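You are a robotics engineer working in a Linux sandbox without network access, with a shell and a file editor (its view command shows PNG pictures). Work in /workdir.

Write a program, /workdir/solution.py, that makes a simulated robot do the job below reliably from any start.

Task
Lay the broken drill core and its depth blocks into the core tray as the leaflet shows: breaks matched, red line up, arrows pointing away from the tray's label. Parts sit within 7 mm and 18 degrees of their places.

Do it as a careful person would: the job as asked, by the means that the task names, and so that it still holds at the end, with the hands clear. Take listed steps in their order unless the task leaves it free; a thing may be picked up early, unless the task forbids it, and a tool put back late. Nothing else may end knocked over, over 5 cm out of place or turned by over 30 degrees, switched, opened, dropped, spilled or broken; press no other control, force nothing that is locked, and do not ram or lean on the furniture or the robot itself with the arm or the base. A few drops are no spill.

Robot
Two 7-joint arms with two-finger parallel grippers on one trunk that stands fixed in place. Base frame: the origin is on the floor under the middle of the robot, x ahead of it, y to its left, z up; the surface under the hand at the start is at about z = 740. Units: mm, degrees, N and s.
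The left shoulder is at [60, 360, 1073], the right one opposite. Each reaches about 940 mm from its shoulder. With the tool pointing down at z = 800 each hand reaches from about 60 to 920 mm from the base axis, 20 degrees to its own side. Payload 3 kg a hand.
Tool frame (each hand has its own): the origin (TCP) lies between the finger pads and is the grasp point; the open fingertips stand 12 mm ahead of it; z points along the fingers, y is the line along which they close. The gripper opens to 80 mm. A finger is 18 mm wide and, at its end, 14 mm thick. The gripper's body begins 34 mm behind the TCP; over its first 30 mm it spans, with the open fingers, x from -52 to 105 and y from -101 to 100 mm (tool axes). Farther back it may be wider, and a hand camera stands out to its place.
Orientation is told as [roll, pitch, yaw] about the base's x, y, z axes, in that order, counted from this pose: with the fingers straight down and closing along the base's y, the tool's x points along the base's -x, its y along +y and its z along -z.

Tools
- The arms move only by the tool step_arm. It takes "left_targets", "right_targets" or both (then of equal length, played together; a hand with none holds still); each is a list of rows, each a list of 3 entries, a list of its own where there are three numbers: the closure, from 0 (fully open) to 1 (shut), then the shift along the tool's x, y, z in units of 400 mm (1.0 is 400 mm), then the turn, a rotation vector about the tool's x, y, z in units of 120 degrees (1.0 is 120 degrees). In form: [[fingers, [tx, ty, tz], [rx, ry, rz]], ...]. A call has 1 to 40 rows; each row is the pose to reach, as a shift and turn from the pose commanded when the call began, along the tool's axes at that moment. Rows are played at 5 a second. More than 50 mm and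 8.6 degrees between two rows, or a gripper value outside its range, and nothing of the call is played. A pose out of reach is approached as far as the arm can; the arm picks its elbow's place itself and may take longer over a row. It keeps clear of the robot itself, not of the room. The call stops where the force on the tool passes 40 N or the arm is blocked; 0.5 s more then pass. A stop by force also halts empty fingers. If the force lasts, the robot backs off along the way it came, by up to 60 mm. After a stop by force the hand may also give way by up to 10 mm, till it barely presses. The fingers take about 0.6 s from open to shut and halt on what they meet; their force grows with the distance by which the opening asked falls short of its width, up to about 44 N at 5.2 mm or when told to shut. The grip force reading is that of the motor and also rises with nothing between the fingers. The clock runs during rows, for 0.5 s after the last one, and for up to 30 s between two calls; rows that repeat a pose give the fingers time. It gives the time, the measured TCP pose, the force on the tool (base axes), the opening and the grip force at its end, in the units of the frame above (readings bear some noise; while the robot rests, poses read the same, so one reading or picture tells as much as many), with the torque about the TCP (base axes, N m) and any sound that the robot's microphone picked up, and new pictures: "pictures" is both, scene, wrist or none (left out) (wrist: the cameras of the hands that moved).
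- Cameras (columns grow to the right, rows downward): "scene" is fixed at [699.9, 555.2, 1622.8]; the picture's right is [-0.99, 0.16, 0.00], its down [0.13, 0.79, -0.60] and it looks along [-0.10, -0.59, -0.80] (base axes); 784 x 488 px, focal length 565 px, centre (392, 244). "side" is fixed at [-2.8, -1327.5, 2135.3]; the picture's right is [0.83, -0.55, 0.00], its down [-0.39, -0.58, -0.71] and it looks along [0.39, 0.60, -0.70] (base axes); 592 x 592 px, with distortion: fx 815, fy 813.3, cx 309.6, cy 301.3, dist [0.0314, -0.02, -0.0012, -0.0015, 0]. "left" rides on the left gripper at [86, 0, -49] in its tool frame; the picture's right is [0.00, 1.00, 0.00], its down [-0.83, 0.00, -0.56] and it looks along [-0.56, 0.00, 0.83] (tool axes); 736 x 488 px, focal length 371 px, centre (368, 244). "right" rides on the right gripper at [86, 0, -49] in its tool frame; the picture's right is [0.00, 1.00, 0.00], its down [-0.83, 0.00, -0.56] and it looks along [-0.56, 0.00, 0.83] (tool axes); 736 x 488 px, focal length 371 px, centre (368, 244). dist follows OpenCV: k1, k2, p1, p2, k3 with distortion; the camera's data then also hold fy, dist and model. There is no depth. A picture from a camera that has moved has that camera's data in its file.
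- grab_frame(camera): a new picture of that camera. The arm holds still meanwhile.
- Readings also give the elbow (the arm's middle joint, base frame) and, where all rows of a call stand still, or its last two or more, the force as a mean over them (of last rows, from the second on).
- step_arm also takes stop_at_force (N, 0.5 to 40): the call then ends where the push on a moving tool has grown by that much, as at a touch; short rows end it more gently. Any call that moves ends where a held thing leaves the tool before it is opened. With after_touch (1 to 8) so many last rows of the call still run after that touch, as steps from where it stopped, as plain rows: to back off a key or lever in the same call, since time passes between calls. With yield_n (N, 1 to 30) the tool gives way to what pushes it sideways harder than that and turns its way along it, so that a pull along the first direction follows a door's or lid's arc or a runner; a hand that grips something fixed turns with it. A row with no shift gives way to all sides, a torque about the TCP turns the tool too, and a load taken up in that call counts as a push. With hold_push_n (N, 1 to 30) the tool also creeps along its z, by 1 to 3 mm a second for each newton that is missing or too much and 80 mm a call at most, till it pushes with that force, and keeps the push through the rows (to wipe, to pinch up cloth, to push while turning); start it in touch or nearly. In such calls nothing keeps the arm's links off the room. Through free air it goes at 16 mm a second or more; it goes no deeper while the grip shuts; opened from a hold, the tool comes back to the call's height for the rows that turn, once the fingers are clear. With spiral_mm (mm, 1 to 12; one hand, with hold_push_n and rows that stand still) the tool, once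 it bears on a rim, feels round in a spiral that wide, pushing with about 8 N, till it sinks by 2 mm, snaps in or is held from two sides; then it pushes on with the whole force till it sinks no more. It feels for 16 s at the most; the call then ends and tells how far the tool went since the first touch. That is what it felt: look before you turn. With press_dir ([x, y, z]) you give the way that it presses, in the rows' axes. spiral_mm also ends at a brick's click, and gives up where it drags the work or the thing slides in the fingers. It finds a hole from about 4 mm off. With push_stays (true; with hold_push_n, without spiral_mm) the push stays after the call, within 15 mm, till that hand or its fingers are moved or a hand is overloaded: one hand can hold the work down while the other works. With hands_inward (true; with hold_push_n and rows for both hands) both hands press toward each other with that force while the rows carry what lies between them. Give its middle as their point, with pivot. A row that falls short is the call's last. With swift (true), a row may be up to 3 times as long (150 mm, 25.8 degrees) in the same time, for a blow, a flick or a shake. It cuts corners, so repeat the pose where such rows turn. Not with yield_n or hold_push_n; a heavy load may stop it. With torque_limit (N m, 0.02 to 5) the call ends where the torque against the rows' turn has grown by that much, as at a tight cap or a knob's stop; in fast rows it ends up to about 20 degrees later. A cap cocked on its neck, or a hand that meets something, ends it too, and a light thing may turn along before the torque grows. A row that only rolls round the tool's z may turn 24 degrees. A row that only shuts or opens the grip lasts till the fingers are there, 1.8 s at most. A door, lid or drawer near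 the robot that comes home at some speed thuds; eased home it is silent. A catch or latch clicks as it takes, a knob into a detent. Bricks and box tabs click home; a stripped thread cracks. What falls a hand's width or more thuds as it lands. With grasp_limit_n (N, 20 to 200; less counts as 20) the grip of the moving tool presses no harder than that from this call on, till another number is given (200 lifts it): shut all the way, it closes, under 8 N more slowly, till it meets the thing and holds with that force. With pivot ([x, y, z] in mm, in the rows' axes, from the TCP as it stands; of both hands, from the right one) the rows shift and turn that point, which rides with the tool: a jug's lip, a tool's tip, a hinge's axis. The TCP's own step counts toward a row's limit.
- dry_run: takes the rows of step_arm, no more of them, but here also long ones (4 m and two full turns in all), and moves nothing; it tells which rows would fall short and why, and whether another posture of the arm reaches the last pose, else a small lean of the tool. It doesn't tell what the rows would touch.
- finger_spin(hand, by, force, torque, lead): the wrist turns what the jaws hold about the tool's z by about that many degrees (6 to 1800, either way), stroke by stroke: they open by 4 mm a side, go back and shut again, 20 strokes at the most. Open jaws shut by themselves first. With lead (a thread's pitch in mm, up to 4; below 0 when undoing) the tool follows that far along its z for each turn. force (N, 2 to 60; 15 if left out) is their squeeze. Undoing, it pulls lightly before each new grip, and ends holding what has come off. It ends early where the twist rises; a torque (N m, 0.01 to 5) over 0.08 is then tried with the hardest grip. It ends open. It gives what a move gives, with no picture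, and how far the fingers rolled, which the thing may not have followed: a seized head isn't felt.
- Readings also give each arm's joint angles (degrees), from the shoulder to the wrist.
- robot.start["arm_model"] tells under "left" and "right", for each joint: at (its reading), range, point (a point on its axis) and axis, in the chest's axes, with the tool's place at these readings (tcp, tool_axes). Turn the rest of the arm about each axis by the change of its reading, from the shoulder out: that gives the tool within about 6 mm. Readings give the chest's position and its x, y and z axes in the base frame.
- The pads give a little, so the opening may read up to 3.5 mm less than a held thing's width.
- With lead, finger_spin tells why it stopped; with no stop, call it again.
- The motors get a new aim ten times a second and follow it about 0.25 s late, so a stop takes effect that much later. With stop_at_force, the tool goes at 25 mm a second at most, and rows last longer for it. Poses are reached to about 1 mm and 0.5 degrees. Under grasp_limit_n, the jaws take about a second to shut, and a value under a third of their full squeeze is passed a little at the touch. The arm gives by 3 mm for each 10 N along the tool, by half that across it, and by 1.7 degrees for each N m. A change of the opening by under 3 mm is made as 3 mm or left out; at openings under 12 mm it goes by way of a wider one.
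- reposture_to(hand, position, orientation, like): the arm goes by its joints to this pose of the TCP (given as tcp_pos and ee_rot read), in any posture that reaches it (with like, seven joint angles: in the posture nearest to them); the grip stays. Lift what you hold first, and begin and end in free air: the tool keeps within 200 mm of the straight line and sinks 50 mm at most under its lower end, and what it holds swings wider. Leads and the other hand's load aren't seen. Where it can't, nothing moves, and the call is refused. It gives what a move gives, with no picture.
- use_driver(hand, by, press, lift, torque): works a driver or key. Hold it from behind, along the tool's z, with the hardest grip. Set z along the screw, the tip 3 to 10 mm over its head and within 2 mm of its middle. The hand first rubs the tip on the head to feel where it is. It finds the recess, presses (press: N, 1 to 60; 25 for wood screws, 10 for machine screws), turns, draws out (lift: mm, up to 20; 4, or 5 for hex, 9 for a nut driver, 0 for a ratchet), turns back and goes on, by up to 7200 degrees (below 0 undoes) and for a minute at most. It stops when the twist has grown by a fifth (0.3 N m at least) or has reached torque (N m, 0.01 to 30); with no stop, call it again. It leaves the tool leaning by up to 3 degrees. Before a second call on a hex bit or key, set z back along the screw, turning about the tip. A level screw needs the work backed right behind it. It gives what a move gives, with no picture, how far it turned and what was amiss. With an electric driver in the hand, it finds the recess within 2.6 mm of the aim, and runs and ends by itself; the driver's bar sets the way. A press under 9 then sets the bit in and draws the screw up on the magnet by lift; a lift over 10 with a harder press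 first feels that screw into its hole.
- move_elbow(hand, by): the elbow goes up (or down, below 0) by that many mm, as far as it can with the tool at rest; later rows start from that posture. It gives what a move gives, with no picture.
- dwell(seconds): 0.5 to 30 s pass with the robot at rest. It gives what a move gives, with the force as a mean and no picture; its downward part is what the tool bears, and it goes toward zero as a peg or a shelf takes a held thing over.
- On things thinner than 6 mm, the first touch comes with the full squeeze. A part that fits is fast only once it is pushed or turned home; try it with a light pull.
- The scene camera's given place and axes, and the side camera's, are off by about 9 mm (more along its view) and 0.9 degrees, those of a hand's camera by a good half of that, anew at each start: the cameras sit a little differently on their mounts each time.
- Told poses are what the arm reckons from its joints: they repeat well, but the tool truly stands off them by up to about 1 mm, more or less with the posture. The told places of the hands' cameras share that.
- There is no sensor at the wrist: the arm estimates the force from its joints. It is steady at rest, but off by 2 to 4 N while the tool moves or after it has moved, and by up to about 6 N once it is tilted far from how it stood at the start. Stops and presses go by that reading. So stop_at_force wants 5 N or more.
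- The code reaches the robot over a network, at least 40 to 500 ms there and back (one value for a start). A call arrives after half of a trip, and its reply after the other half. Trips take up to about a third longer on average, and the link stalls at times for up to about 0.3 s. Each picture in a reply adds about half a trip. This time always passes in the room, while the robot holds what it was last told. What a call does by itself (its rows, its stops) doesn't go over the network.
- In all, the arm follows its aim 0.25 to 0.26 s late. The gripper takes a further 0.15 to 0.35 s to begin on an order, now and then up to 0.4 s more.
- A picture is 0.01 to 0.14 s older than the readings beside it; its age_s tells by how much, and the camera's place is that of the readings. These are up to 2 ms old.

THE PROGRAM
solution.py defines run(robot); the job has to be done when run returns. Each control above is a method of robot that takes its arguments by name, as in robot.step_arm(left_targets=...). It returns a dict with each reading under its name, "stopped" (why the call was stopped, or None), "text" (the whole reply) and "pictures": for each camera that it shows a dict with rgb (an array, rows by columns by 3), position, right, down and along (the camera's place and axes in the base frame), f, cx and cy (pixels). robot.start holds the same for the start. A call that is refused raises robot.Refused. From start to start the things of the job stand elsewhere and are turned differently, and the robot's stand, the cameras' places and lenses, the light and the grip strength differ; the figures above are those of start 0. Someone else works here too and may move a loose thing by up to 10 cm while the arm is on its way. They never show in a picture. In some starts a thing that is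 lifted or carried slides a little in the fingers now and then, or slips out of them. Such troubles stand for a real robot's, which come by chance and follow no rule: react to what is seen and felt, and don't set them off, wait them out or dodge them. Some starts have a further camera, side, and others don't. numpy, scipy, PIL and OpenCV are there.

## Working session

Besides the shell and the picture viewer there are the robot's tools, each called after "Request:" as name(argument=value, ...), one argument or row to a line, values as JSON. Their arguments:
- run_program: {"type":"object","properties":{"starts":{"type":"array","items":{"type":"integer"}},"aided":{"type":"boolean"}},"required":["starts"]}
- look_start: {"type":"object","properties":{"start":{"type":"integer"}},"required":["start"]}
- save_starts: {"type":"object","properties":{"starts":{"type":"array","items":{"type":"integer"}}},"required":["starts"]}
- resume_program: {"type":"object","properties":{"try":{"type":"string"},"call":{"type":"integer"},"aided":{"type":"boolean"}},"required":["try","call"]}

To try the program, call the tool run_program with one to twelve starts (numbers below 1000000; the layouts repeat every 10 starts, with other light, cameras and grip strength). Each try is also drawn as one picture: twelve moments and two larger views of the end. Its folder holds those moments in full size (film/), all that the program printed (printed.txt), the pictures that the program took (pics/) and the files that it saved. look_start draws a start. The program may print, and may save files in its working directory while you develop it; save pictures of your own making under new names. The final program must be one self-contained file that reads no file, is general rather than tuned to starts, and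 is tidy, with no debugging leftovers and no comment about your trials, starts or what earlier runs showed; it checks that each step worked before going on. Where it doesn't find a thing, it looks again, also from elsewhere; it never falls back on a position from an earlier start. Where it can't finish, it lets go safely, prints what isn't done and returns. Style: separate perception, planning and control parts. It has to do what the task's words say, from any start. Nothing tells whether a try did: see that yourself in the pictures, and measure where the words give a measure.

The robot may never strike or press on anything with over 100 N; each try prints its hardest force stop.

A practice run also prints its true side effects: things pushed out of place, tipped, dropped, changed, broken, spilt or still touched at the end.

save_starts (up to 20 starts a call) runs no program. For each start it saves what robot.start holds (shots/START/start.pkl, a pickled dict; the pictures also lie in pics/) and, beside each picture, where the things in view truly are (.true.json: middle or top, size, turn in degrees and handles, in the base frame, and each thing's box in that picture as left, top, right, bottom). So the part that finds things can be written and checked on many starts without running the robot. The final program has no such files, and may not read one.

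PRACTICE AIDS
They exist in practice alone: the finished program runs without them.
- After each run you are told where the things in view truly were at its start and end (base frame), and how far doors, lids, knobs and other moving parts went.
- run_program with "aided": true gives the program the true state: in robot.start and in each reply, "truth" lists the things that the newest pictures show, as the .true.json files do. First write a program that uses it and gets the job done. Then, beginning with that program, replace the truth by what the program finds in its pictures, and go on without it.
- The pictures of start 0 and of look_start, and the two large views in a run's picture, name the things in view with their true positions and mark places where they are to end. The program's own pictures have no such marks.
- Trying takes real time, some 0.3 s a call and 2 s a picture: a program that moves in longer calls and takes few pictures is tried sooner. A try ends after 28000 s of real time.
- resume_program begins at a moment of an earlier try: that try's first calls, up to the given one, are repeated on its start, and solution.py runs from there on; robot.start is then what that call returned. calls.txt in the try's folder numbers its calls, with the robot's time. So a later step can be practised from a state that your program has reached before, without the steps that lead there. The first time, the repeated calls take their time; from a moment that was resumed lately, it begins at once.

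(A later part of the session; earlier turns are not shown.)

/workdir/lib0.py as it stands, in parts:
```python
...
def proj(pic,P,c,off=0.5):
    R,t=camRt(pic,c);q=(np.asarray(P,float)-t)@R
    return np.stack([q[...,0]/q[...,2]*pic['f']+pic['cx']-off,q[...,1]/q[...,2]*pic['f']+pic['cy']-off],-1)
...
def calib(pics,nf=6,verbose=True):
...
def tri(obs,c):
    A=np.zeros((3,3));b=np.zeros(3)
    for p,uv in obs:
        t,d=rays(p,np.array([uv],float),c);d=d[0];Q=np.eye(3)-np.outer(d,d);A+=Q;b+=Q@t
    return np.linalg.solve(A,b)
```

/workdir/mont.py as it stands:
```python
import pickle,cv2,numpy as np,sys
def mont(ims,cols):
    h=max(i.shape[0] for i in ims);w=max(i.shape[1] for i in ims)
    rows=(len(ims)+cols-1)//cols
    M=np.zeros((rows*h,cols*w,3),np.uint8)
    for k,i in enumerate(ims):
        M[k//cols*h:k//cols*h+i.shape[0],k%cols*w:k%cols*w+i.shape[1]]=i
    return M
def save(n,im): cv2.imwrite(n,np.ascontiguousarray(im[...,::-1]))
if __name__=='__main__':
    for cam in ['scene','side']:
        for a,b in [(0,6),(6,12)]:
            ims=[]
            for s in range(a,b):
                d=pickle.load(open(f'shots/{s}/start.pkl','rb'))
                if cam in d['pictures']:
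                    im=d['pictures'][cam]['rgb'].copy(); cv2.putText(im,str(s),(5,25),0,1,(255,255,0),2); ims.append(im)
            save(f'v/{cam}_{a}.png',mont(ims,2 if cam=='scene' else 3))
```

View /workdir/v/a.png

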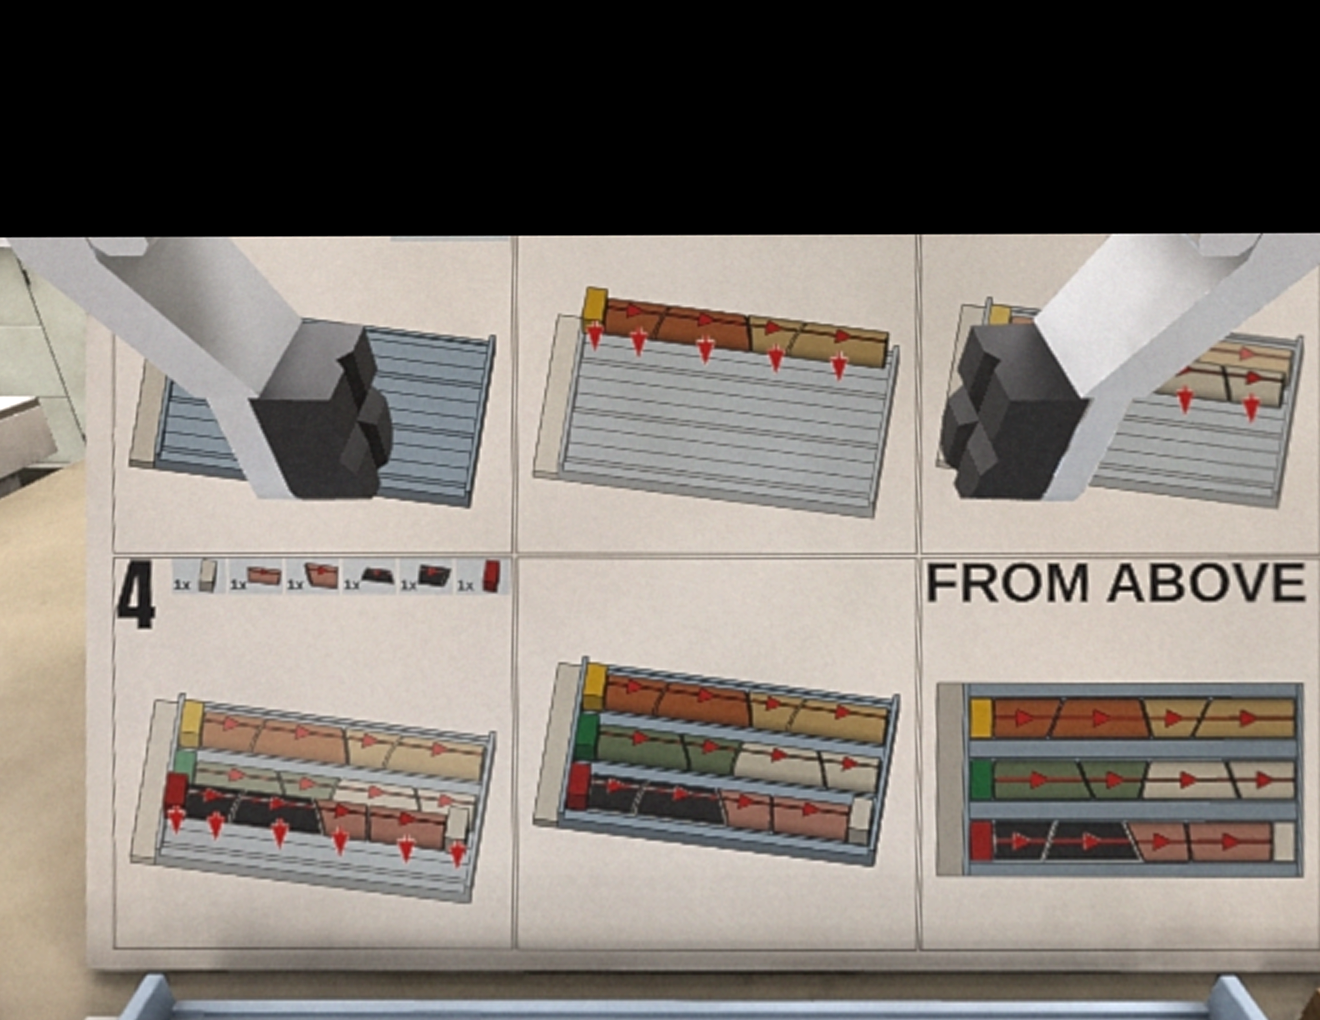

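View /workdir/v/b.png

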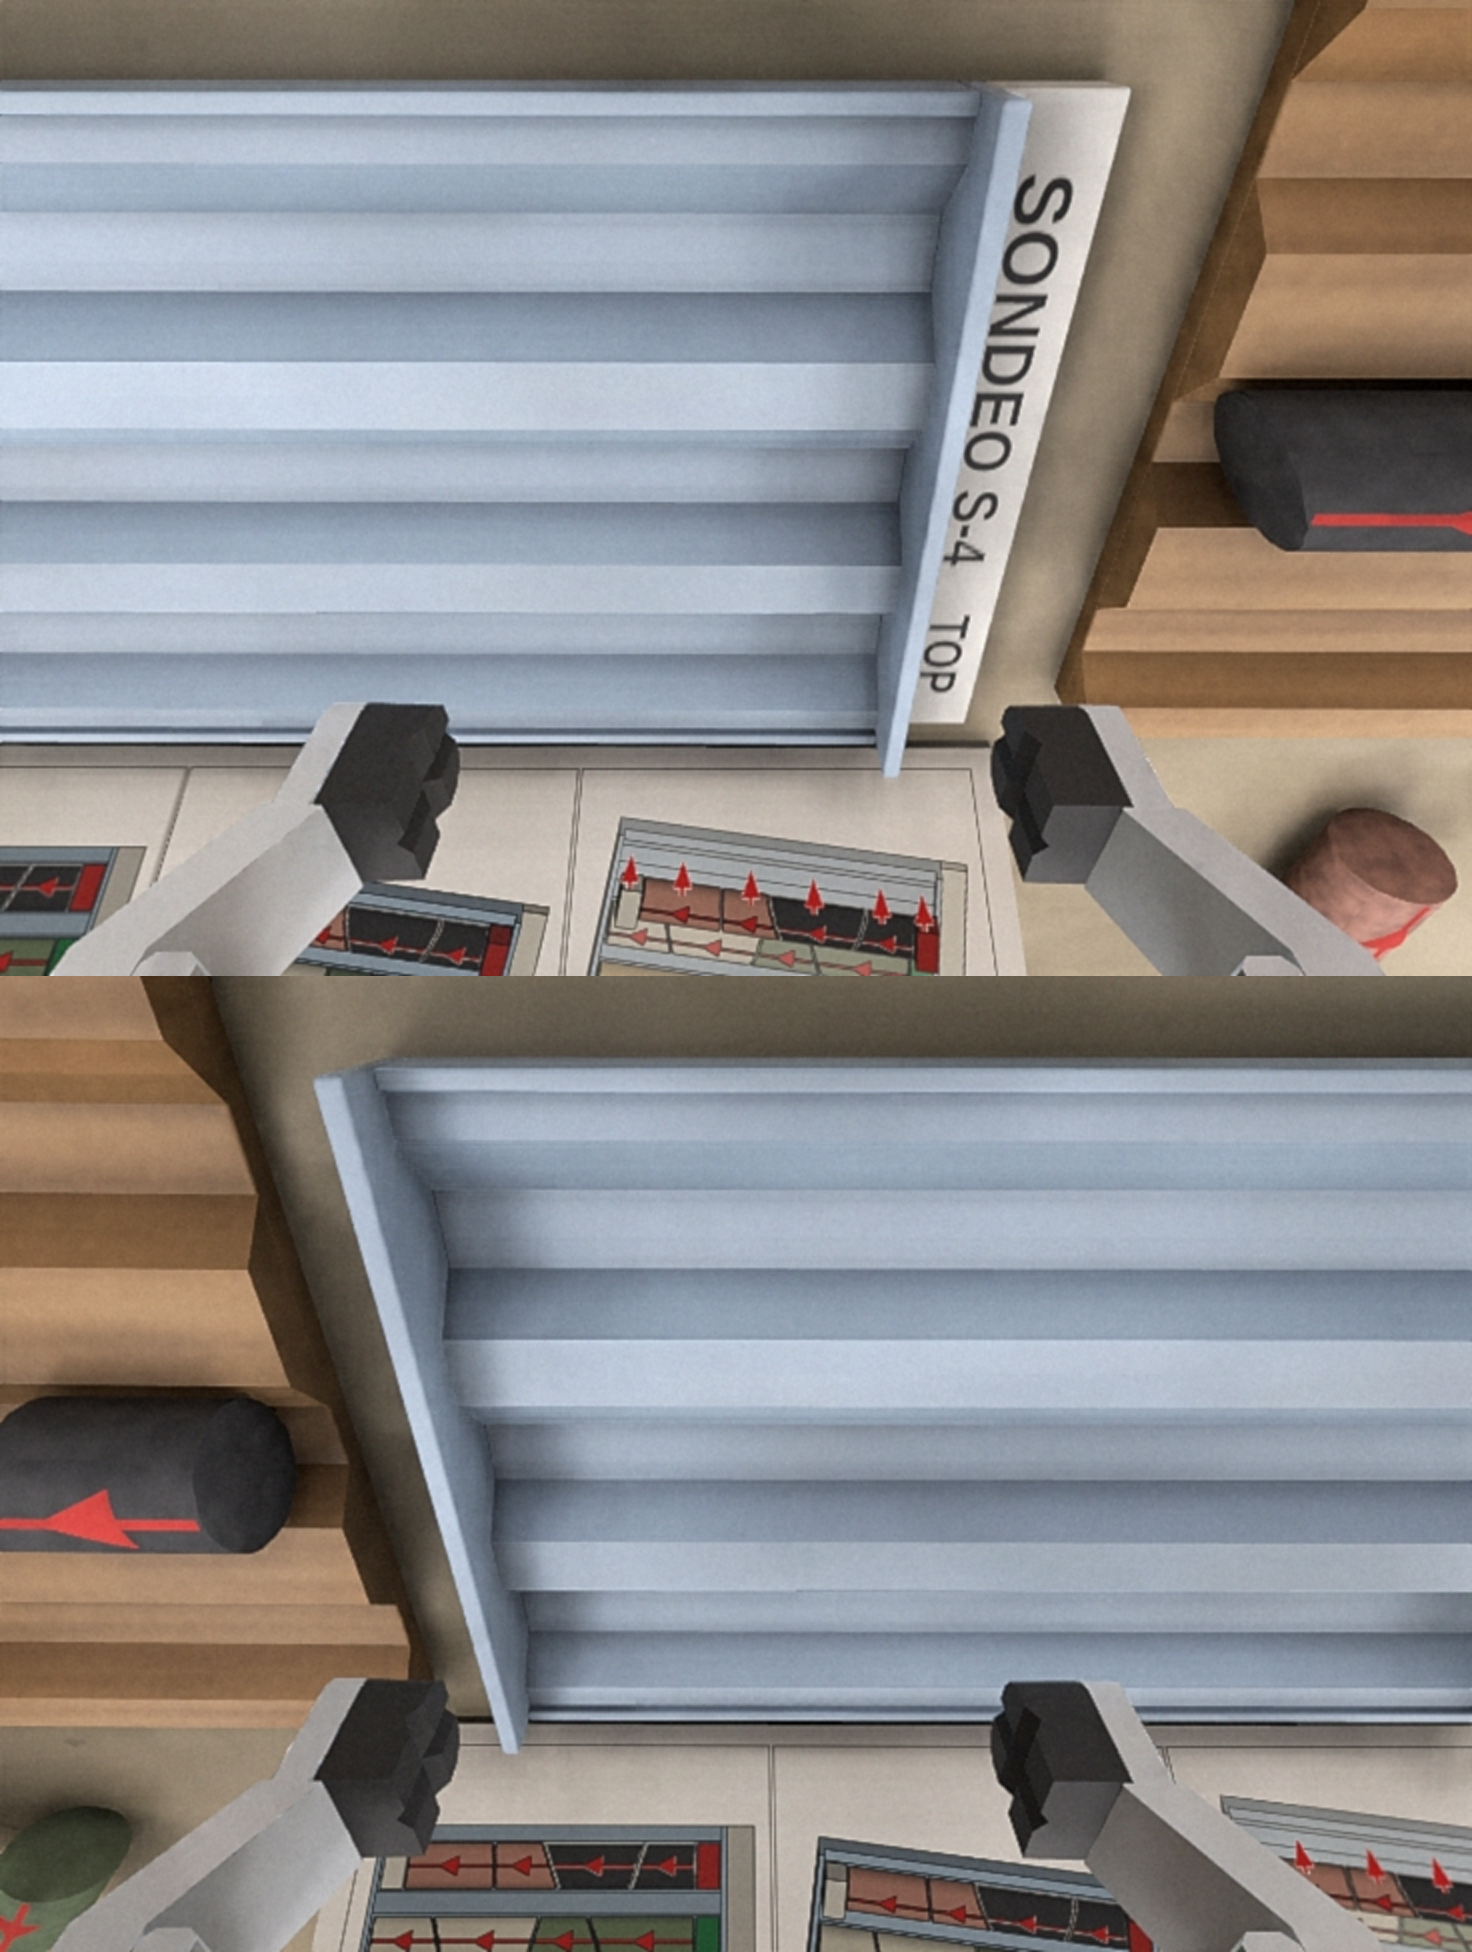

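```bash
cd /workdir && cat > solution.py <<'E'
import numpy as np, pickle
from scipy.spatial.transform import Rotation as Rot, Slerp
R0=np.diag([-1.,1,-1])
def Rof(rpy): return Rot.from_euler('xyz',rpy,degrees=True).as_matrix()@R0
class Arm:
    def __init__(s,robot,side):
        s.r=robot;s.side=side;st=robot.start
        s.p=np.array(st[side+'_tcp_pos']);s.e=np.array(st[side+'_ee_rot']);s.g=0
    def go(s,p,e,pics='wrist',**k):
        p=np.array(p,float);e=np.array(e,float)
        n=int(max(np.linalg.norm(p-s.p)/40,np.linalg.norm(e-s.e)/8))+1
        R=Rof(s.e)
        rows=[[s.g,list(R.T@(p-s.p)*i/n/400),list(Rot.from_matrix(R.T@Rof(s.e+(e-s.e)*i/n)).as_rotvec(degrees=True)/120)] for i in range(1,n+1)]
        rows+= [rows[-1]]
        o=s.r.step_arm(**{s.side+'_targets':rows},pictures=pics,**k)
        s.p=p;s.e=e
        print(s.side,p.round(1),e,o[s.side+'_tcp_pos'],o[s.side+'_ee_rot'],o['stopped'],o['clock'])
        return o
def run(robot):
    T={t['name']:t for t in robot.start['truth']}
    A=Arm(robot,'right');L=Arm(robot,'left')
    out=[]
    two=T['long granite piece']['centre'][0]<600
    def shot(tag,a,p,e):
        o=a.go(p,e);o['tag']=tag;o['side']=a.side;out.append(o)
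    for a,home in((A,[500,-400,1000]),(L,[500,400,1000])):
        if a is A: L.go([500,400,1000],[0,0,0],pics='none')
        for p,e in [([720,-100,900],[0,-15,0]),([700,-100,900],[0,0,45]),([680,-100,880],[0,0,80]),([700,-100,900],[0,0,-45]),([680,-100,880],[0,0,-80]),([680,-100,900],[0,15,0])]:
            shot('cal',a,p,e)
        if a is A and two:
            for p,e in [([780,-230,860],[0,-20,0]),([810,-230,850],[0,-25,0]),([825,-230,845],[0,-25,0]),([700,-230,860],[0,0,0]),([690,-250,830],[0,0,-80]),([690,-240,810],[0,-20,-80]),([690,-150,830],[0,0,0]),([690,40,830],[0,0,90]),([690,40,810],[0,-20,90]),([690,-100,900],[0,0,0])]:
                shot('leaf',a,p,e)
        for n,t in T.items():
            c=np.array(t['centre'])
            if (c[1]>-50)!=(a is L) or c[0]>790: continue
            if not two and n not in('short limestone piece','short sandstone piece','short basalt piece','long granite piece'): continue
            ys=[((t['yaw']+k*90+90)%360-90) if a is A else ((t['yaw']+k*90+270)%360-270) for k in range(4)]
            ys=sorted([y for y in ys if abs(y)<190],key=lambda y:y if a.e[2]<(45 if a is A else -45) else -y)
            for y in ys:
                shot(n,a,[c[0]+20*np.cos(np.radians(y)),c[1]+20*np.sin(np.radians(y)),c[2]+55],[0,0,y])
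        a.go([600,a.p[1],900],[0,0,0],pics='none')
        a.go(home,[0,0,0],pics='none')
    if two:
        A.go([550,-150,950],[0,0,0],pics='none')
        shot('hand',L,[550,100,1020],[0,-50,-90])
        A.go([550,-150,950],[0,0,90],pics='none')
        shot('hand',L,[550,100,1020],[0,-50,-90])
    pickle.dump(out,open('out.pkl','wb'))
E
```

```text
(no output)
```

Request:
run_program(
  starts=[2,4],
  aided=true,
)

```text
start 2: the program ran to its end; ended at 227 s after 77 calls; force stops 0; side effects: none; picture: runs/004_start2/film.png
truly, at the start (base frame, mm): yellow depth block middle [583.0, -144.0, 760.0], turned -170.0 degrees; short laterite piece middle [654.0, -594.0, 758.0], turned -168.0 degrees; long laterite piece middle [554.0, 113.0, 758.0], turned -68.0 degrees; short sandstone piece middle [850.0, 179.0, 758.0], turned -175.0 degrees; long sandstone piece middle [700.0, -470.0, 766.0], turned -90.0 degrees; green depth block middle [535.0, -2.0, 760.0], turned 164.0 degrees; long marl piece middle [550.0, 235.0, 758.0], turned -13.0 degrees; short marl piece middle [550.0, -336.0, 758.0], turned -122.0 degrees; long limestone piece middle [551.0, -436.0, 758.0], turned -174.0 degrees; short limestone piece middle [848.0, 369.0, 758.0], turned -54.0 degrees; red depth block middle [541.0, -203.0, 760.0], turned 148.0 degrees; short basalt piece middle [700.0, -347.0, 766.0], turned -90.0 degrees; long basalt piece middle [700.0, 156.0, 766.0], turned -90.0 degrees; short granite piece middle [768.0, 290.0, 766.0], turned 90.0 degrees; long granite piece middle [547.0, -532.0, 758.0], turned -175.0 degrees; white depth block middle [586.0, -84.0, 760.0], turned -100.0 degrees
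truly, at the end (base frame, mm): yellow depth block middle [583.0, -144.0, 760.0], turned -170.0 degrees; short laterite piece middle [654.0, -594.0, 758.0], turned -168.0 degrees; long laterite piece middle [509.0, 94.0, 758.0], turned -69.0 degrees; short sandstone piece middle [850.0, 179.0, 758.0], turned -175.0 degrees; long sandstone piece middle [700.0, -470.0, 766.0], turned -90.0 degrees; green depth block middle [535.0, -2.0, 760.0], turned 164.0 degrees; long marl piece middle [550.0, 235.0, 758.0], turned -13.0 degrees; short marl piece middle [550.0, -336.0, 758.0], turned -122.0 degrees; long limestone piece middle [551.0, -436.0, 758.0], turned -174.0 degrees; short limestone piece middle [848.0, 369.0, 758.0], turned -54.0 degrees; red depth block middle [541.0, -203.0, 760.0], turned 148.0 degrees; short basalt piece middle [700.0, -347.0, 766.0], turned -90.0 degrees; long basalt piece middle [701.0, 158.0, 766.0], turned -91.0 degrees; short granite piece middle [772.0, 283.0, 766.0], turned 88.0 degrees; long granite piece middle [547.0, -532.0, 758.0], turned -175.0 degrees; white depth block middle [586.0, -84.0, 760.0], turned -100.0 degrees
 0.2, 0.1] None 145.4
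left [ 720. -100.  900.] [  0. -15.   0.] [719.8, -99.5, 899.9] [0.2, -14.9, 0.0] None 149.8
left [ 700. -100.  900.] [ 0.  0. 45.] [699.5, -100.0, 899.4] [-0.1, 0.1, 45.0] None 152.8
left [ 680. -100.  880.] [ 0.  0. 80.] [679.6, -100.5, 879.9] [-0.1, 0.1, 80.0] None 154.8
left [ 700. -100.  900.] [  0.   0. -45.] [700.2, -100.1, 900.1] [0.0, 0.1, -44.9] None 158.9
left [ 680. -100.  880.] [  0.   0. -80.] [680.5, -99.9, 880.5] [-0.3, -0.1, -80.1] None 160.9
left [ 680. -100.  900.] [ 0. 15.  0.] [678.7, -99.9, 893.2] [-0.2, 9.6, -28.7] None 163.6
left [572.5 120.5 813. ] [ 0.  0. 22.] [698.1, 141.1, 798.6] [-1.8, -5.4, -6.5] None 166.4
left [561.5  94.5 813. ] [  0.   0. -68.] [676.1, 123.8, 794.7] [5.1, -2.1, -96.7] None 169.8
left [535.5 105.5 813. ] [   0.    0. -158.] [658.2, 145.9, 792.0] [2.1, 5.2, 173.6] None 173.2
left [529.5 -21.2 815. ] [   0.    0. -106.] [592.4, 37.0, 793.9] [5.2, 1.4, -134.5] None 175.6
left [554.2  -7.5 815. ] [  0.   0. -16.] [620.3, 37.5, 796.2] [1.4, -5.3, -44.8] None 178.9
left [540.5  17.2 815. ] [ 0.  0. 74.] [620.9, 65.8, 795.0] [-5.4, -1.3, 45.6] None 182.3
left [554.5 254.5 813. ] [ 0.  0. 77.] [746.4, 267.4, 793.7] [-5.3, -1.1, 48.4] None 184.6
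left [569.5 230.5 813. ] [  0.   0. -13.] [748.4, 239.1, 795.9] [1.5, -5.5, -41.8] None 188.0
left [545.5 215.5 813. ] [   0.    0. -103.] [720.1, 237.8, 792.9] [5.6, 1.2, -131.6] None 191.4
left [680. 156. 821.] [   0.    0. -180.] [808.3, 121.1, 813.3] [0.0, 5.4, 151.2] None 194.3
left [700. 136. 821.] [  0.   0. -90.] [816.6, 94.5, 815.9] [5.8, 0.0, -118.5] None 197.7
left [720. 156. 821.] [0. 0. 0.] [842.5, 102.3, 817.6] [0.0, -5.5, -28.5] None 201.1
left [788. 290. 821.] [0. 0. 0.] [842.6, 102.2, 817.8] [0.0, -5.5, -28.6] None 202.1
left [768. 270. 821.] [  0.   0. -90.] [815.3, 93.9, 815.7] [5.6, -0.1, -118.7] None 205.5
left [748. 290. 821.] [   0.    0. -180.] [807.5, 121.5, 814.1] [0.0, 5.6, 151.3] None 208.9
left [600. 290. 900.] [0. 0. 0.] [671.3, 195.8, 878.5] [-0.1, -5.6, -28.6] None 214.4
left [ 500.  400. 1000.] [0. 0. 0.] [629.3, 345.1, 968.2] [-0.1, -5.6, -28.7] None 216.3
right [ 550. -150.  950.] [0. 0. 0.] [550.1, -149.7, 949.5] [0.1, 0.2, 0.1] None 218.7
left [ 550.  100. 1020.] [  0. -50. -90.] [526.8, 58.6, 993.7] [8.6, -49.9, -125.2] None 222.2
right [ 550. -150.  950.] [ 0.  0. 90.] [550.5, -149.8, 949.9] [0.1, -0.1, 90.1] None 225.5
left [ 550.  100. 1020.] [  0. -50. -90.] [526.9, 59.0, 993.7] [8.6, -49.9, -125.1] None 226.6

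start 4: the program ran to its end; ended at 100 s after 31 calls; force stops 0; side effects: none; picture: runs/004_start4/film.png
truly, at the start (base frame, mm): yellow depth block middle [581.0, -176.0, 760.0], turned -174.0 degrees; short laterite piece middle [550.0, -373.0, 758.0], turned -57.0 degrees; long laterite piece middle [861.0, 276.0, 758.0], turned -123.0 degrees; short sandstone piece middle [648.0, 172.0, 766.0], turned 90.0 degrees; long sandstone piece middle [637.0, -600.0, 758.0], turned -27.0 degrees; green depth block middle [581.0, -10.0, 760.0], turned -46.0 degrees; long marl piece middle [648.0, 298.0, 766.0], turned -90.0 degrees; short marl piece middle [858.0, -456.0, 758.0], turned 82.0 degrees; long limestone piece middle [865.0, -376.0, 758.0], turned 2.0 degrees; short limestone piece middle [561.0, 143.0, 758.0], turned 155.0 degrees; red depth block middle [546.0, -73.0, 760.0], turned -156.0 degrees; short basalt piece middle [558.0, -460.0, 758.0], turned -90.0 degrees; long basalt piece middle [716.0, 183.0, 766.0], turned -90.0 degrees; short granite piece middle [784.0, 317.0, 766.0], turned 90.0 degrees; long granite piece middle [768.0, -355.0, 766.0], turned -90.0 degrees; white depth block middle [542.0, -230.0, 760.0], turned -86.0 degrees
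truly, at the end (base frame, mm): yellow depth block middle [581.0, -176.0, 760.0], turned -174.0 degrees; short laterite piece middle [550.0, -373.0, 758.0], turned -57.0 degrees; long laterite piece middle [861.0, 276.0, 758.0], turned -123.0 degrees; short sandstone piece middle [634.0, 122.0, 765.0], turned 75.0 degrees; long sandstone piece middle [637.0, -600.0, 758.0], turned -27.0 degrees; green depth block middle [581.0, -10.0, 760.0], turned -46.0 degrees; long marl piece middle [639.0, 295.0, 766.0], turned -92.0 degrees; short marl piece middle [858.0, -456.0, 758.0], turned 82.0 degrees; long limestone piece middle [865.0, -376.0, 758.0], turned 2.0 degrees; short limestone piece middle [561.0, 143.0, 758.0], turned 155.0 degrees; red depth block middle [546.0, -73.0, 760.0], turned -156.0 degrees; short basalt piece middle [558.0, -460.0, 758.0], turned -90.0 degrees; long basalt piece middle [703.0, 178.0, 766.0], turned -91.0 degrees; short granite piece middle [776.0, 310.0, 766.0], turned 88.0 degrees; long granite piece middle [768.0, -355.0, 766.0], turned -90.0 degrees; white depth block middle [542.0, -230.0, 760.0], turned -86.0 degrees
00.4, 880.1] [0.2, -0.1, 80.2] None 9.2
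right [ 700. -100.  900.] [  0.   0. -45.] [699.8, -100.5, 899.7] [-0.1, -0.1, -45.0] None 13.7
right [ 680. -100.  880.] [  0.   0. -80.] [679.6, -100.5, 879.7] [0.0, 0.0, -80.1] None 16.1
right [ 680. -100.  900.] [ 0. 15.  0.] [679.7, -100.4, 900.1] [0.1, 15.2, 0.0] None 19.6
right [ 558. -480.  813.] [  0.   0. -90.] [557.4, -480.3, 813.4] [-0.1, 0.0, -90.0] None 23.3
right [ 578. -460.  813.] [0. 0. 0.] [578.3, -460.1, 813.2] [-0.2, 0.1, -0.2] None 27.0
right [ 558. -440.  813.] [ 0.  0. 90.] [558.2, -440.1, 813.4] [0.2, 0.1, 90.0] None 30.7
right [ 538. -460.  813.] [  0.   0. 180.] [538.4, -460.7, 813.1] [0.1, -0.1, 180.0] None 34.4
right [ 748. -355.  821.] [  0.   0. 180.] [748.0, -354.5, 821.2] [0.2, -0.2, 179.9] None 36.9
right [ 768. -335.  821.] [ 0.  0. 90.] [768.0, -334.5, 821.4] [0.0, -0.1, 90.1] None 40.7
right [ 788. -355.  821.] [0. 0. 0.] [787.9, -355.0, 821.1] [0.0, 0.1, 0.0] None 44.4
right [ 768. -375.  821.] [  0.   0. -90.] [768.2, -375.0, 821.2] [0.0, 0.0, -90.1] None 48.2
right [ 600. -375.  900.] [0. 0. 0.] [599.8, -375.4, 900.1] [0.0, -0.2, -0.1] None 51.9
right [ 500. -400. 1000.] [0. 0. 0.] [500.1, -400.4, 999.9] [0.0, -0.2, -0.2] None 53.9
left [ 720. -100.  900.] [  0. -15.   0.] [719.1, -100.6, 900.0] [0.1, -15.0, -0.1] None 57.9
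left [ 700. -100.  900.] [ 0.  0. 45.] [699.7, -100.2, 900.5] [0.0, -0.1, 45.1] None 60.4
left [ 680. -100.  880.] [ 0.  0. 80.] [679.7, -100.2, 880.5] [-0.1, -0.1, 79.9] None 62.7
left [ 700. -100.  900.] [  0.   0. -45.] [700.1, -100.2, 899.7] [0.0, -0.1, -45.1] None 67.3
left [ 680. -100.  880.] [  0.   0. -80.] [680.0, -100.3, 880.4] [0.2, 0.0, -80.1] None 69.6
left [ 680. -100.  900.] [ 0. 15.  0.] [678.8, -99.0, 892.9] [0.1, 9.8, -28.3] None 72.3
left [668. 172. 821.] [0. 0. 0.] [803.3, 142.7, 813.1] [0.1, -5.3, -28.3] None 75.6
left [648. 152. 821.] [  0.   0. -90.] [776.6, 133.9, 811.1] [5.3, 0.1, -118.4] None 79.3
left [628. 172. 821.] [   0.    0. -180.] [768.3, 161.1, 809.4] [0.0, 5.4, 151.8] None 83.0
left [552.5 124.9 813. ] [   0.    0. -115.] [680.8, 154.7, 796.2] [4.7, 2.3, -143.2] None 86.2
left [579.1 134.5 813. ] [  0.   0. -25.] [708.1, 150.9, 796.7] [2.1, -5.0, -53.2] None 90.0
left [569.5 161.1 813. ] [ 0.  0. 65.] [712.1, 179.1, 797.6] [-4.6, -2.4, 37.2] None 93.7
left [600.  161.1 900. ] [0. 0. 0.] [732.1, 168.1, 885.1] [0.0, -5.3, -28.3] None 96.9
left [ 500.  400. 1000.] [0. 0. 0.] [749.2, 430.2, 976.2] [0.0, -5.4, -28.2] None 99.5
```

```bash
df -h /workdir; du -sh /workdir/runs/*
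```

```text
Filesystem      Size  Used Avail Use% Mounted on
/dev/vda        252G  1.7G   80G   3% /
33M	/workdir/runs/002_start0
2.0M	/workdir/runs/003_start9
112M	/workdir/runs/004_start2
46M	/workdir/runs/004_start4
```

```bash
cd /workdir && python3 - <<'E'
from lib0 import *
o=pickle.load(open('runs/004_start2/out.pkl','rb'))
L=[x for x in o if x['side']=='left']
print(L[5]['text'])
print([(i,x['tag']) for i,x in enumerate(o)])
R=[x['pictures']['right'] for x in o if x['side']=='right']
c,M=calib(R[:6]);c,M=calib(R[:16])
pics=R
P=np.array([tri([(pics[i],a),(pics[j],b)],c) for i,j,A,B in M  for a,b in zip(A,B)])
P=P[(P[:,0]>780)&(P[:,0]<1100)&(abs(P[:,1]+100)<200)&(P[:,2]>770)]
r=least_squares(lambda k:P[:,0]-k[0]-k[1]*(P[:,2]-740)-k[2]*(P[:,1]+100),[800,.6,0],loss='cauchy');print(r.x.tolist(),np.median(abs(r.fun)),len(P))
k=r.x
s=11
ims=[]
for i in (6,8):
  yy,ss=np.meshgrid(np.arange(-185,-325,-1/s),np.arange(110,30,-1/s))
  z=740+ss*np.cos(np.radians(30));P=np.stack([k[0]+k[1]*(z-740)+k[2]*(yy+100),yy,z],-1)
  uv=proj(pics[i],P,c).astype(np.float32)
  ims.append(cv2.remap(pics[i]['rgb'],uv[...,0],uv[...,1],cv2.INTER_CUBIC))
save('v/a.png',np.clip(mont(ims,1)*1.5,0,255).astype(np.uint8))
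calib([x['pictures']['left'] for x in L[:6]])
save('v/b.png',mont([x['pictures']['left']['rgb'][::-1,::-1] for x in L[-2:]],2))
E
```

```text
clock: 163.6
left_tcp_pos: [678.7, -99.9, 893.2]
left_ee_rot: [-0.2, 9.6, -28.7]
left_wrist_force: [0.3, 1.9, 0.1]
left_ft_torque: [-0.05, 0.05, -0.01]
left_finger_gap: 80.0
left_grasp_force: 0.0
left_joint angles: [32.8, 73.6, 13.5, 25.1, -11.3, 91.4, 9.7]
left_elbow: [324.1, 167.0, 1084.9]
left hand out of reach, approached as far as the arm can: row 8 (row 8: the arm is stretched; short by 2.0 mm and 7.0 degrees)
right_tcp_pos: [500.4, -399.9, 1000.0]
right_ee_rot: [0.1, 0.2, 0.1]
right_wrist_force: [1.5, 0.7, -0.5]
right_ft_torque: [-0.12, -0.07, -0.05]
right_finger_gap: 80.0
right_grasp_force: 0.1
right_joint angles: [-13.2, -12.5, 7.9, 143.8, 2.4, 48.8, -7.2]
right_elbow: [74.1, -351.1, 1398.9]
left joints allow a turn about the tool's z of: [220.0, -110.0]
chest position: [-0.2, 0.1, 1073.1]
chest axes: [[1.0, 0.0, 0.0], [0.0, 1.0, 0.0], [0.0, 0.0, 1.0]]
[(0, 'cal'), (1, 'cal'), (2, 'cal'), (3, 'cal'), (4, 'cal'), (5, 'cal'), (6, 'leaf'), (7, 'leaf'), (8, 'leaf'), (9, 'leaf'), (10, 'leaf'), (11, 'leaf'), (12, 'leaf'), (13, 'leaf'), (14, 'leaf'), (15, 'leaf'), (16, 'yellow depth block'), (17, 'yellow depth block'), (18, 'yellow depth block'), (19, 'short laterite piece'), (20, 'short laterite piece'), (21, 'short laterite piece'), (22, 'long sandstone piece'), (23, 'long sandstone piece'), (24, 'long sandstone piece'), (25, 'long sandstone piece'), (26, 'short marl piece'), (27, 'short marl piece'), (28, 'short marl piece'), (29, 'long limestone piece'), (30, 'long limestone piece'), (31, 'long limestone piece'), (32, 'long limestone piece'), (33, 'red depth block'), (34, 'red depth block'), (35, 'red depth block'), (36, 'short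 basalt piece'), (37, 'short basalt piece'), (38, 'short basalt piece'), (39, 'short basalt piece'), (40, 'long granite piece'), (41, 'long granite piece'), (42, 'long granite piece'), (43, 'long granite piece'), (44, 'white depth block'), (45, 'white depth block'), (46, 'white depth block'), (47, 'cal'), (48, 'cal'), (49, 'cal'), (50, 'cal'), (51, 'cal'), (52, 'cal'), (53, 'long laterite piece'), (54, 'long laterite piece'), (55, 'long laterite piece'), (56, 'green depth block'), (57, 'green depth block'), (58, 'green depth block'), (59, 'long marl piece'), (60, 'long marl piece'), (61, 'long marl piece'), (62, 'long basalt piece'), (63, 'long basalt piece'), (64, 'long basalt piece'), (65, 'short granite piece'), (66, 'short granite piece'), (67, 'short granite piece'), (68, 'hand'), (69, 'hand')]
n 423 med 0.4484319245564298 c [3.9233, -1.8577, -2.7321, 0.0018, 0.2154, 0.7097] sd [0.26 0.31 0.3  0.04 0.06 0.06]
n 2308 med 0.3034747894824039 c [6.3636, -2.136, -2.0278, 0.006, -0.1645, 0.6518] sd [0.12 0.24 0.14 0.02 0.02 0.01]
[823.3339395090615, 0.5953306337233351, -0.0009965785724017815] 1.2203937293862768 1471
n 388 med 0.3457066062698647 c [-1.0254, -11.2258, 0.1356, 0.2462, -0.4056, 0.2517] sd [0.24 0.51 0.33 0.04 0.07 0.07]
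```

View /workdir/v/a.png

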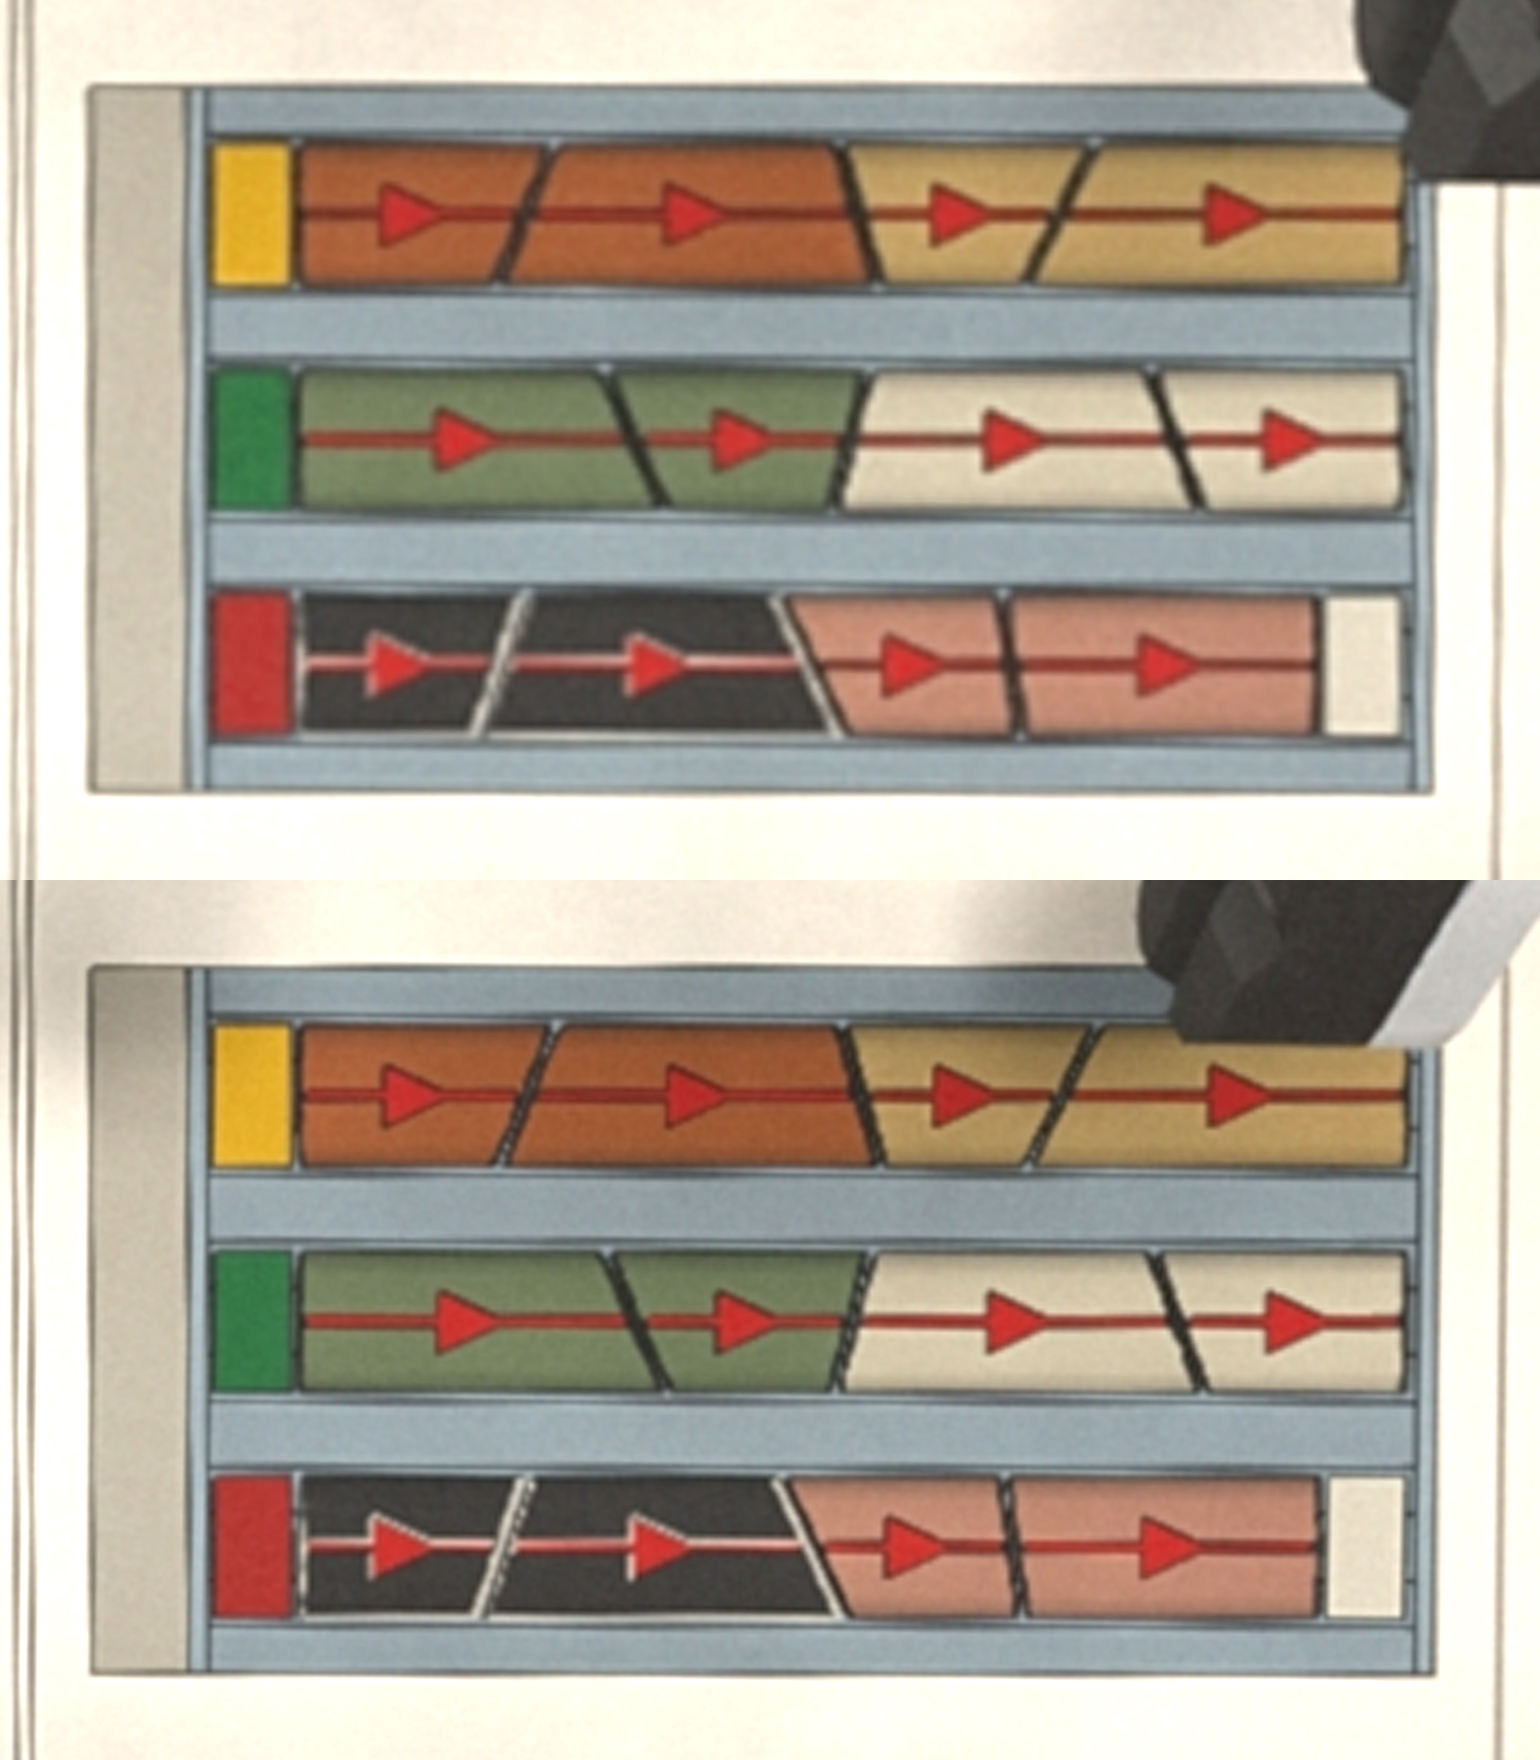

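View /workdir/v/b.png

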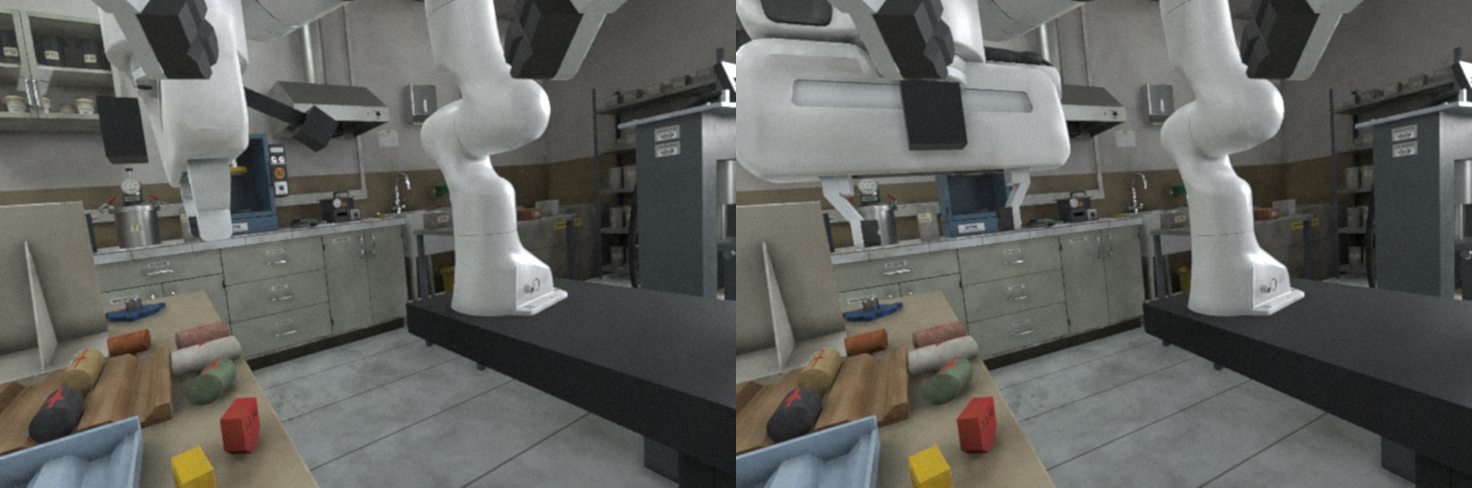

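```bash
cd /workdir && python3 - <<'E'
from lib0 import *
import json,glob
for s in range(10):
    T={}
    for f in glob.glob(f'shots/{s}/pics/*.true.json'):
        for t in json.load(open(f))['things']: T[t['name']]=t
    for n,t in T.items():
        c=np.array(t['centre']);d=c[:2]-[60,360*np.sign(c[1])];r=np.linalg.norm(d);az=np.degrees(np.arctan2(d[1],d[0]))
        if r>785: print(s,n,c,'r %.0f'%r,'axis-radial %.0f'%((t['yaw']-az+90)%180-90),t['tilt'])
o=pickle.load(open('runs/002_start0/out.pkl','rb'))
pics=[x['pictures']['right'] for x in o]
def crop(im,x0,y0,x1,y1,s,g=1.7):
    c=cv2.resize(im[y0:y1,x0:x1],None,fx=s,fy=s,interpolation=cv2.INTER_CUBIC);c=np.clip(c*g,0,255).astype(np.uint8)
    return c
c=np.array([0.8724, 1.8045, -11.8871, 0.3385, -0.0679, -0.2235])
# rectify onto end wall planes
ims=[]
for i,y in ((16,-400),(14,-400),(12,-400),(11,-400)):
    xx,zz=np.meshgrid(np.arange(620,840,1/7),np.arange(790,735,-1/7))
    uv=proj(pics[i],np.stack([xx,xx*0+y,zz],-1),c).astype(np.float32)
    ims.append(np.clip(cv2.remap(pics[i]['rgb'],uv[...,0],uv[...,1],cv2.INTER_CUBIC)*1.8,0,255).astype(np.uint8))
save('v/a.png',mont(ims,1))
E
```

```text
0 short sandstone piece [874. 223. 758.] r 825 axis-radial 53 0
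0 short marl piece [ 906. -617.  758.] r 884 axis-radial -22 0
0 short granite piece [897.  88. 758.] r 880 axis-radial 16 0
1 long laterite piece [905. 194. 758.] r 861 axis-radial -4 0
1 short sandstone piece [919. 297. 758.] r 861 axis-radial -78 0
1 short basalt piece [ 926. -366.  758.] r 866 axis-radial 81 0
2 short sandstone piece [850. 179. 758.] r 810 axis-radial 18 0
2 short limestone piece [848. 369. 758.] r 788 axis-radial -55 0
3 short laterite piece [ 905. -544.  758.] r 865 axis-radial 20 0
3 short granite piece [915. 209. 758.] r 868 axis-radial -68 0
4 long laterite piece [861. 276. 758.] r 805 axis-radial 63 0
4 short marl piece [ 858. -456.  758.] r 804 axis-radial 89 0
4 long limestone piece [ 865. -376.  758.] r 805 axis-radial 3 0
5 long laterite piece [895.  81. 758.] r 880 axis-radial 37 0
5 short marl piece [ 892. -640.  758.] r 878 axis-radial -66 0
5 short limestone piece [900. 192. 758.] r 857 axis-radial 69 0
6 short laterite piece [ 893. -456.  758.] r 839 axis-radial 54 0
7 short marl piece [ 877. -532.  758.] r 835 axis-radial -71 0
7 short limestone piece [858. 323. 758.] r 799 axis-radial -89 0
8 long marl piece [872. 279. 758.] r 816 axis-radial -86 0
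8 short marl piece [ 846. -437.  758.] r 790 axis-radial -86 0
9 short marl piece [ 951. -344.  758.] r 891 axis-radial 70 0
9 long basalt piece [921. 272. 758.] r 865 axis-radial -82 90
9 short granite piece [850. 193. 758.] r 807 axis-radial 10 0
```

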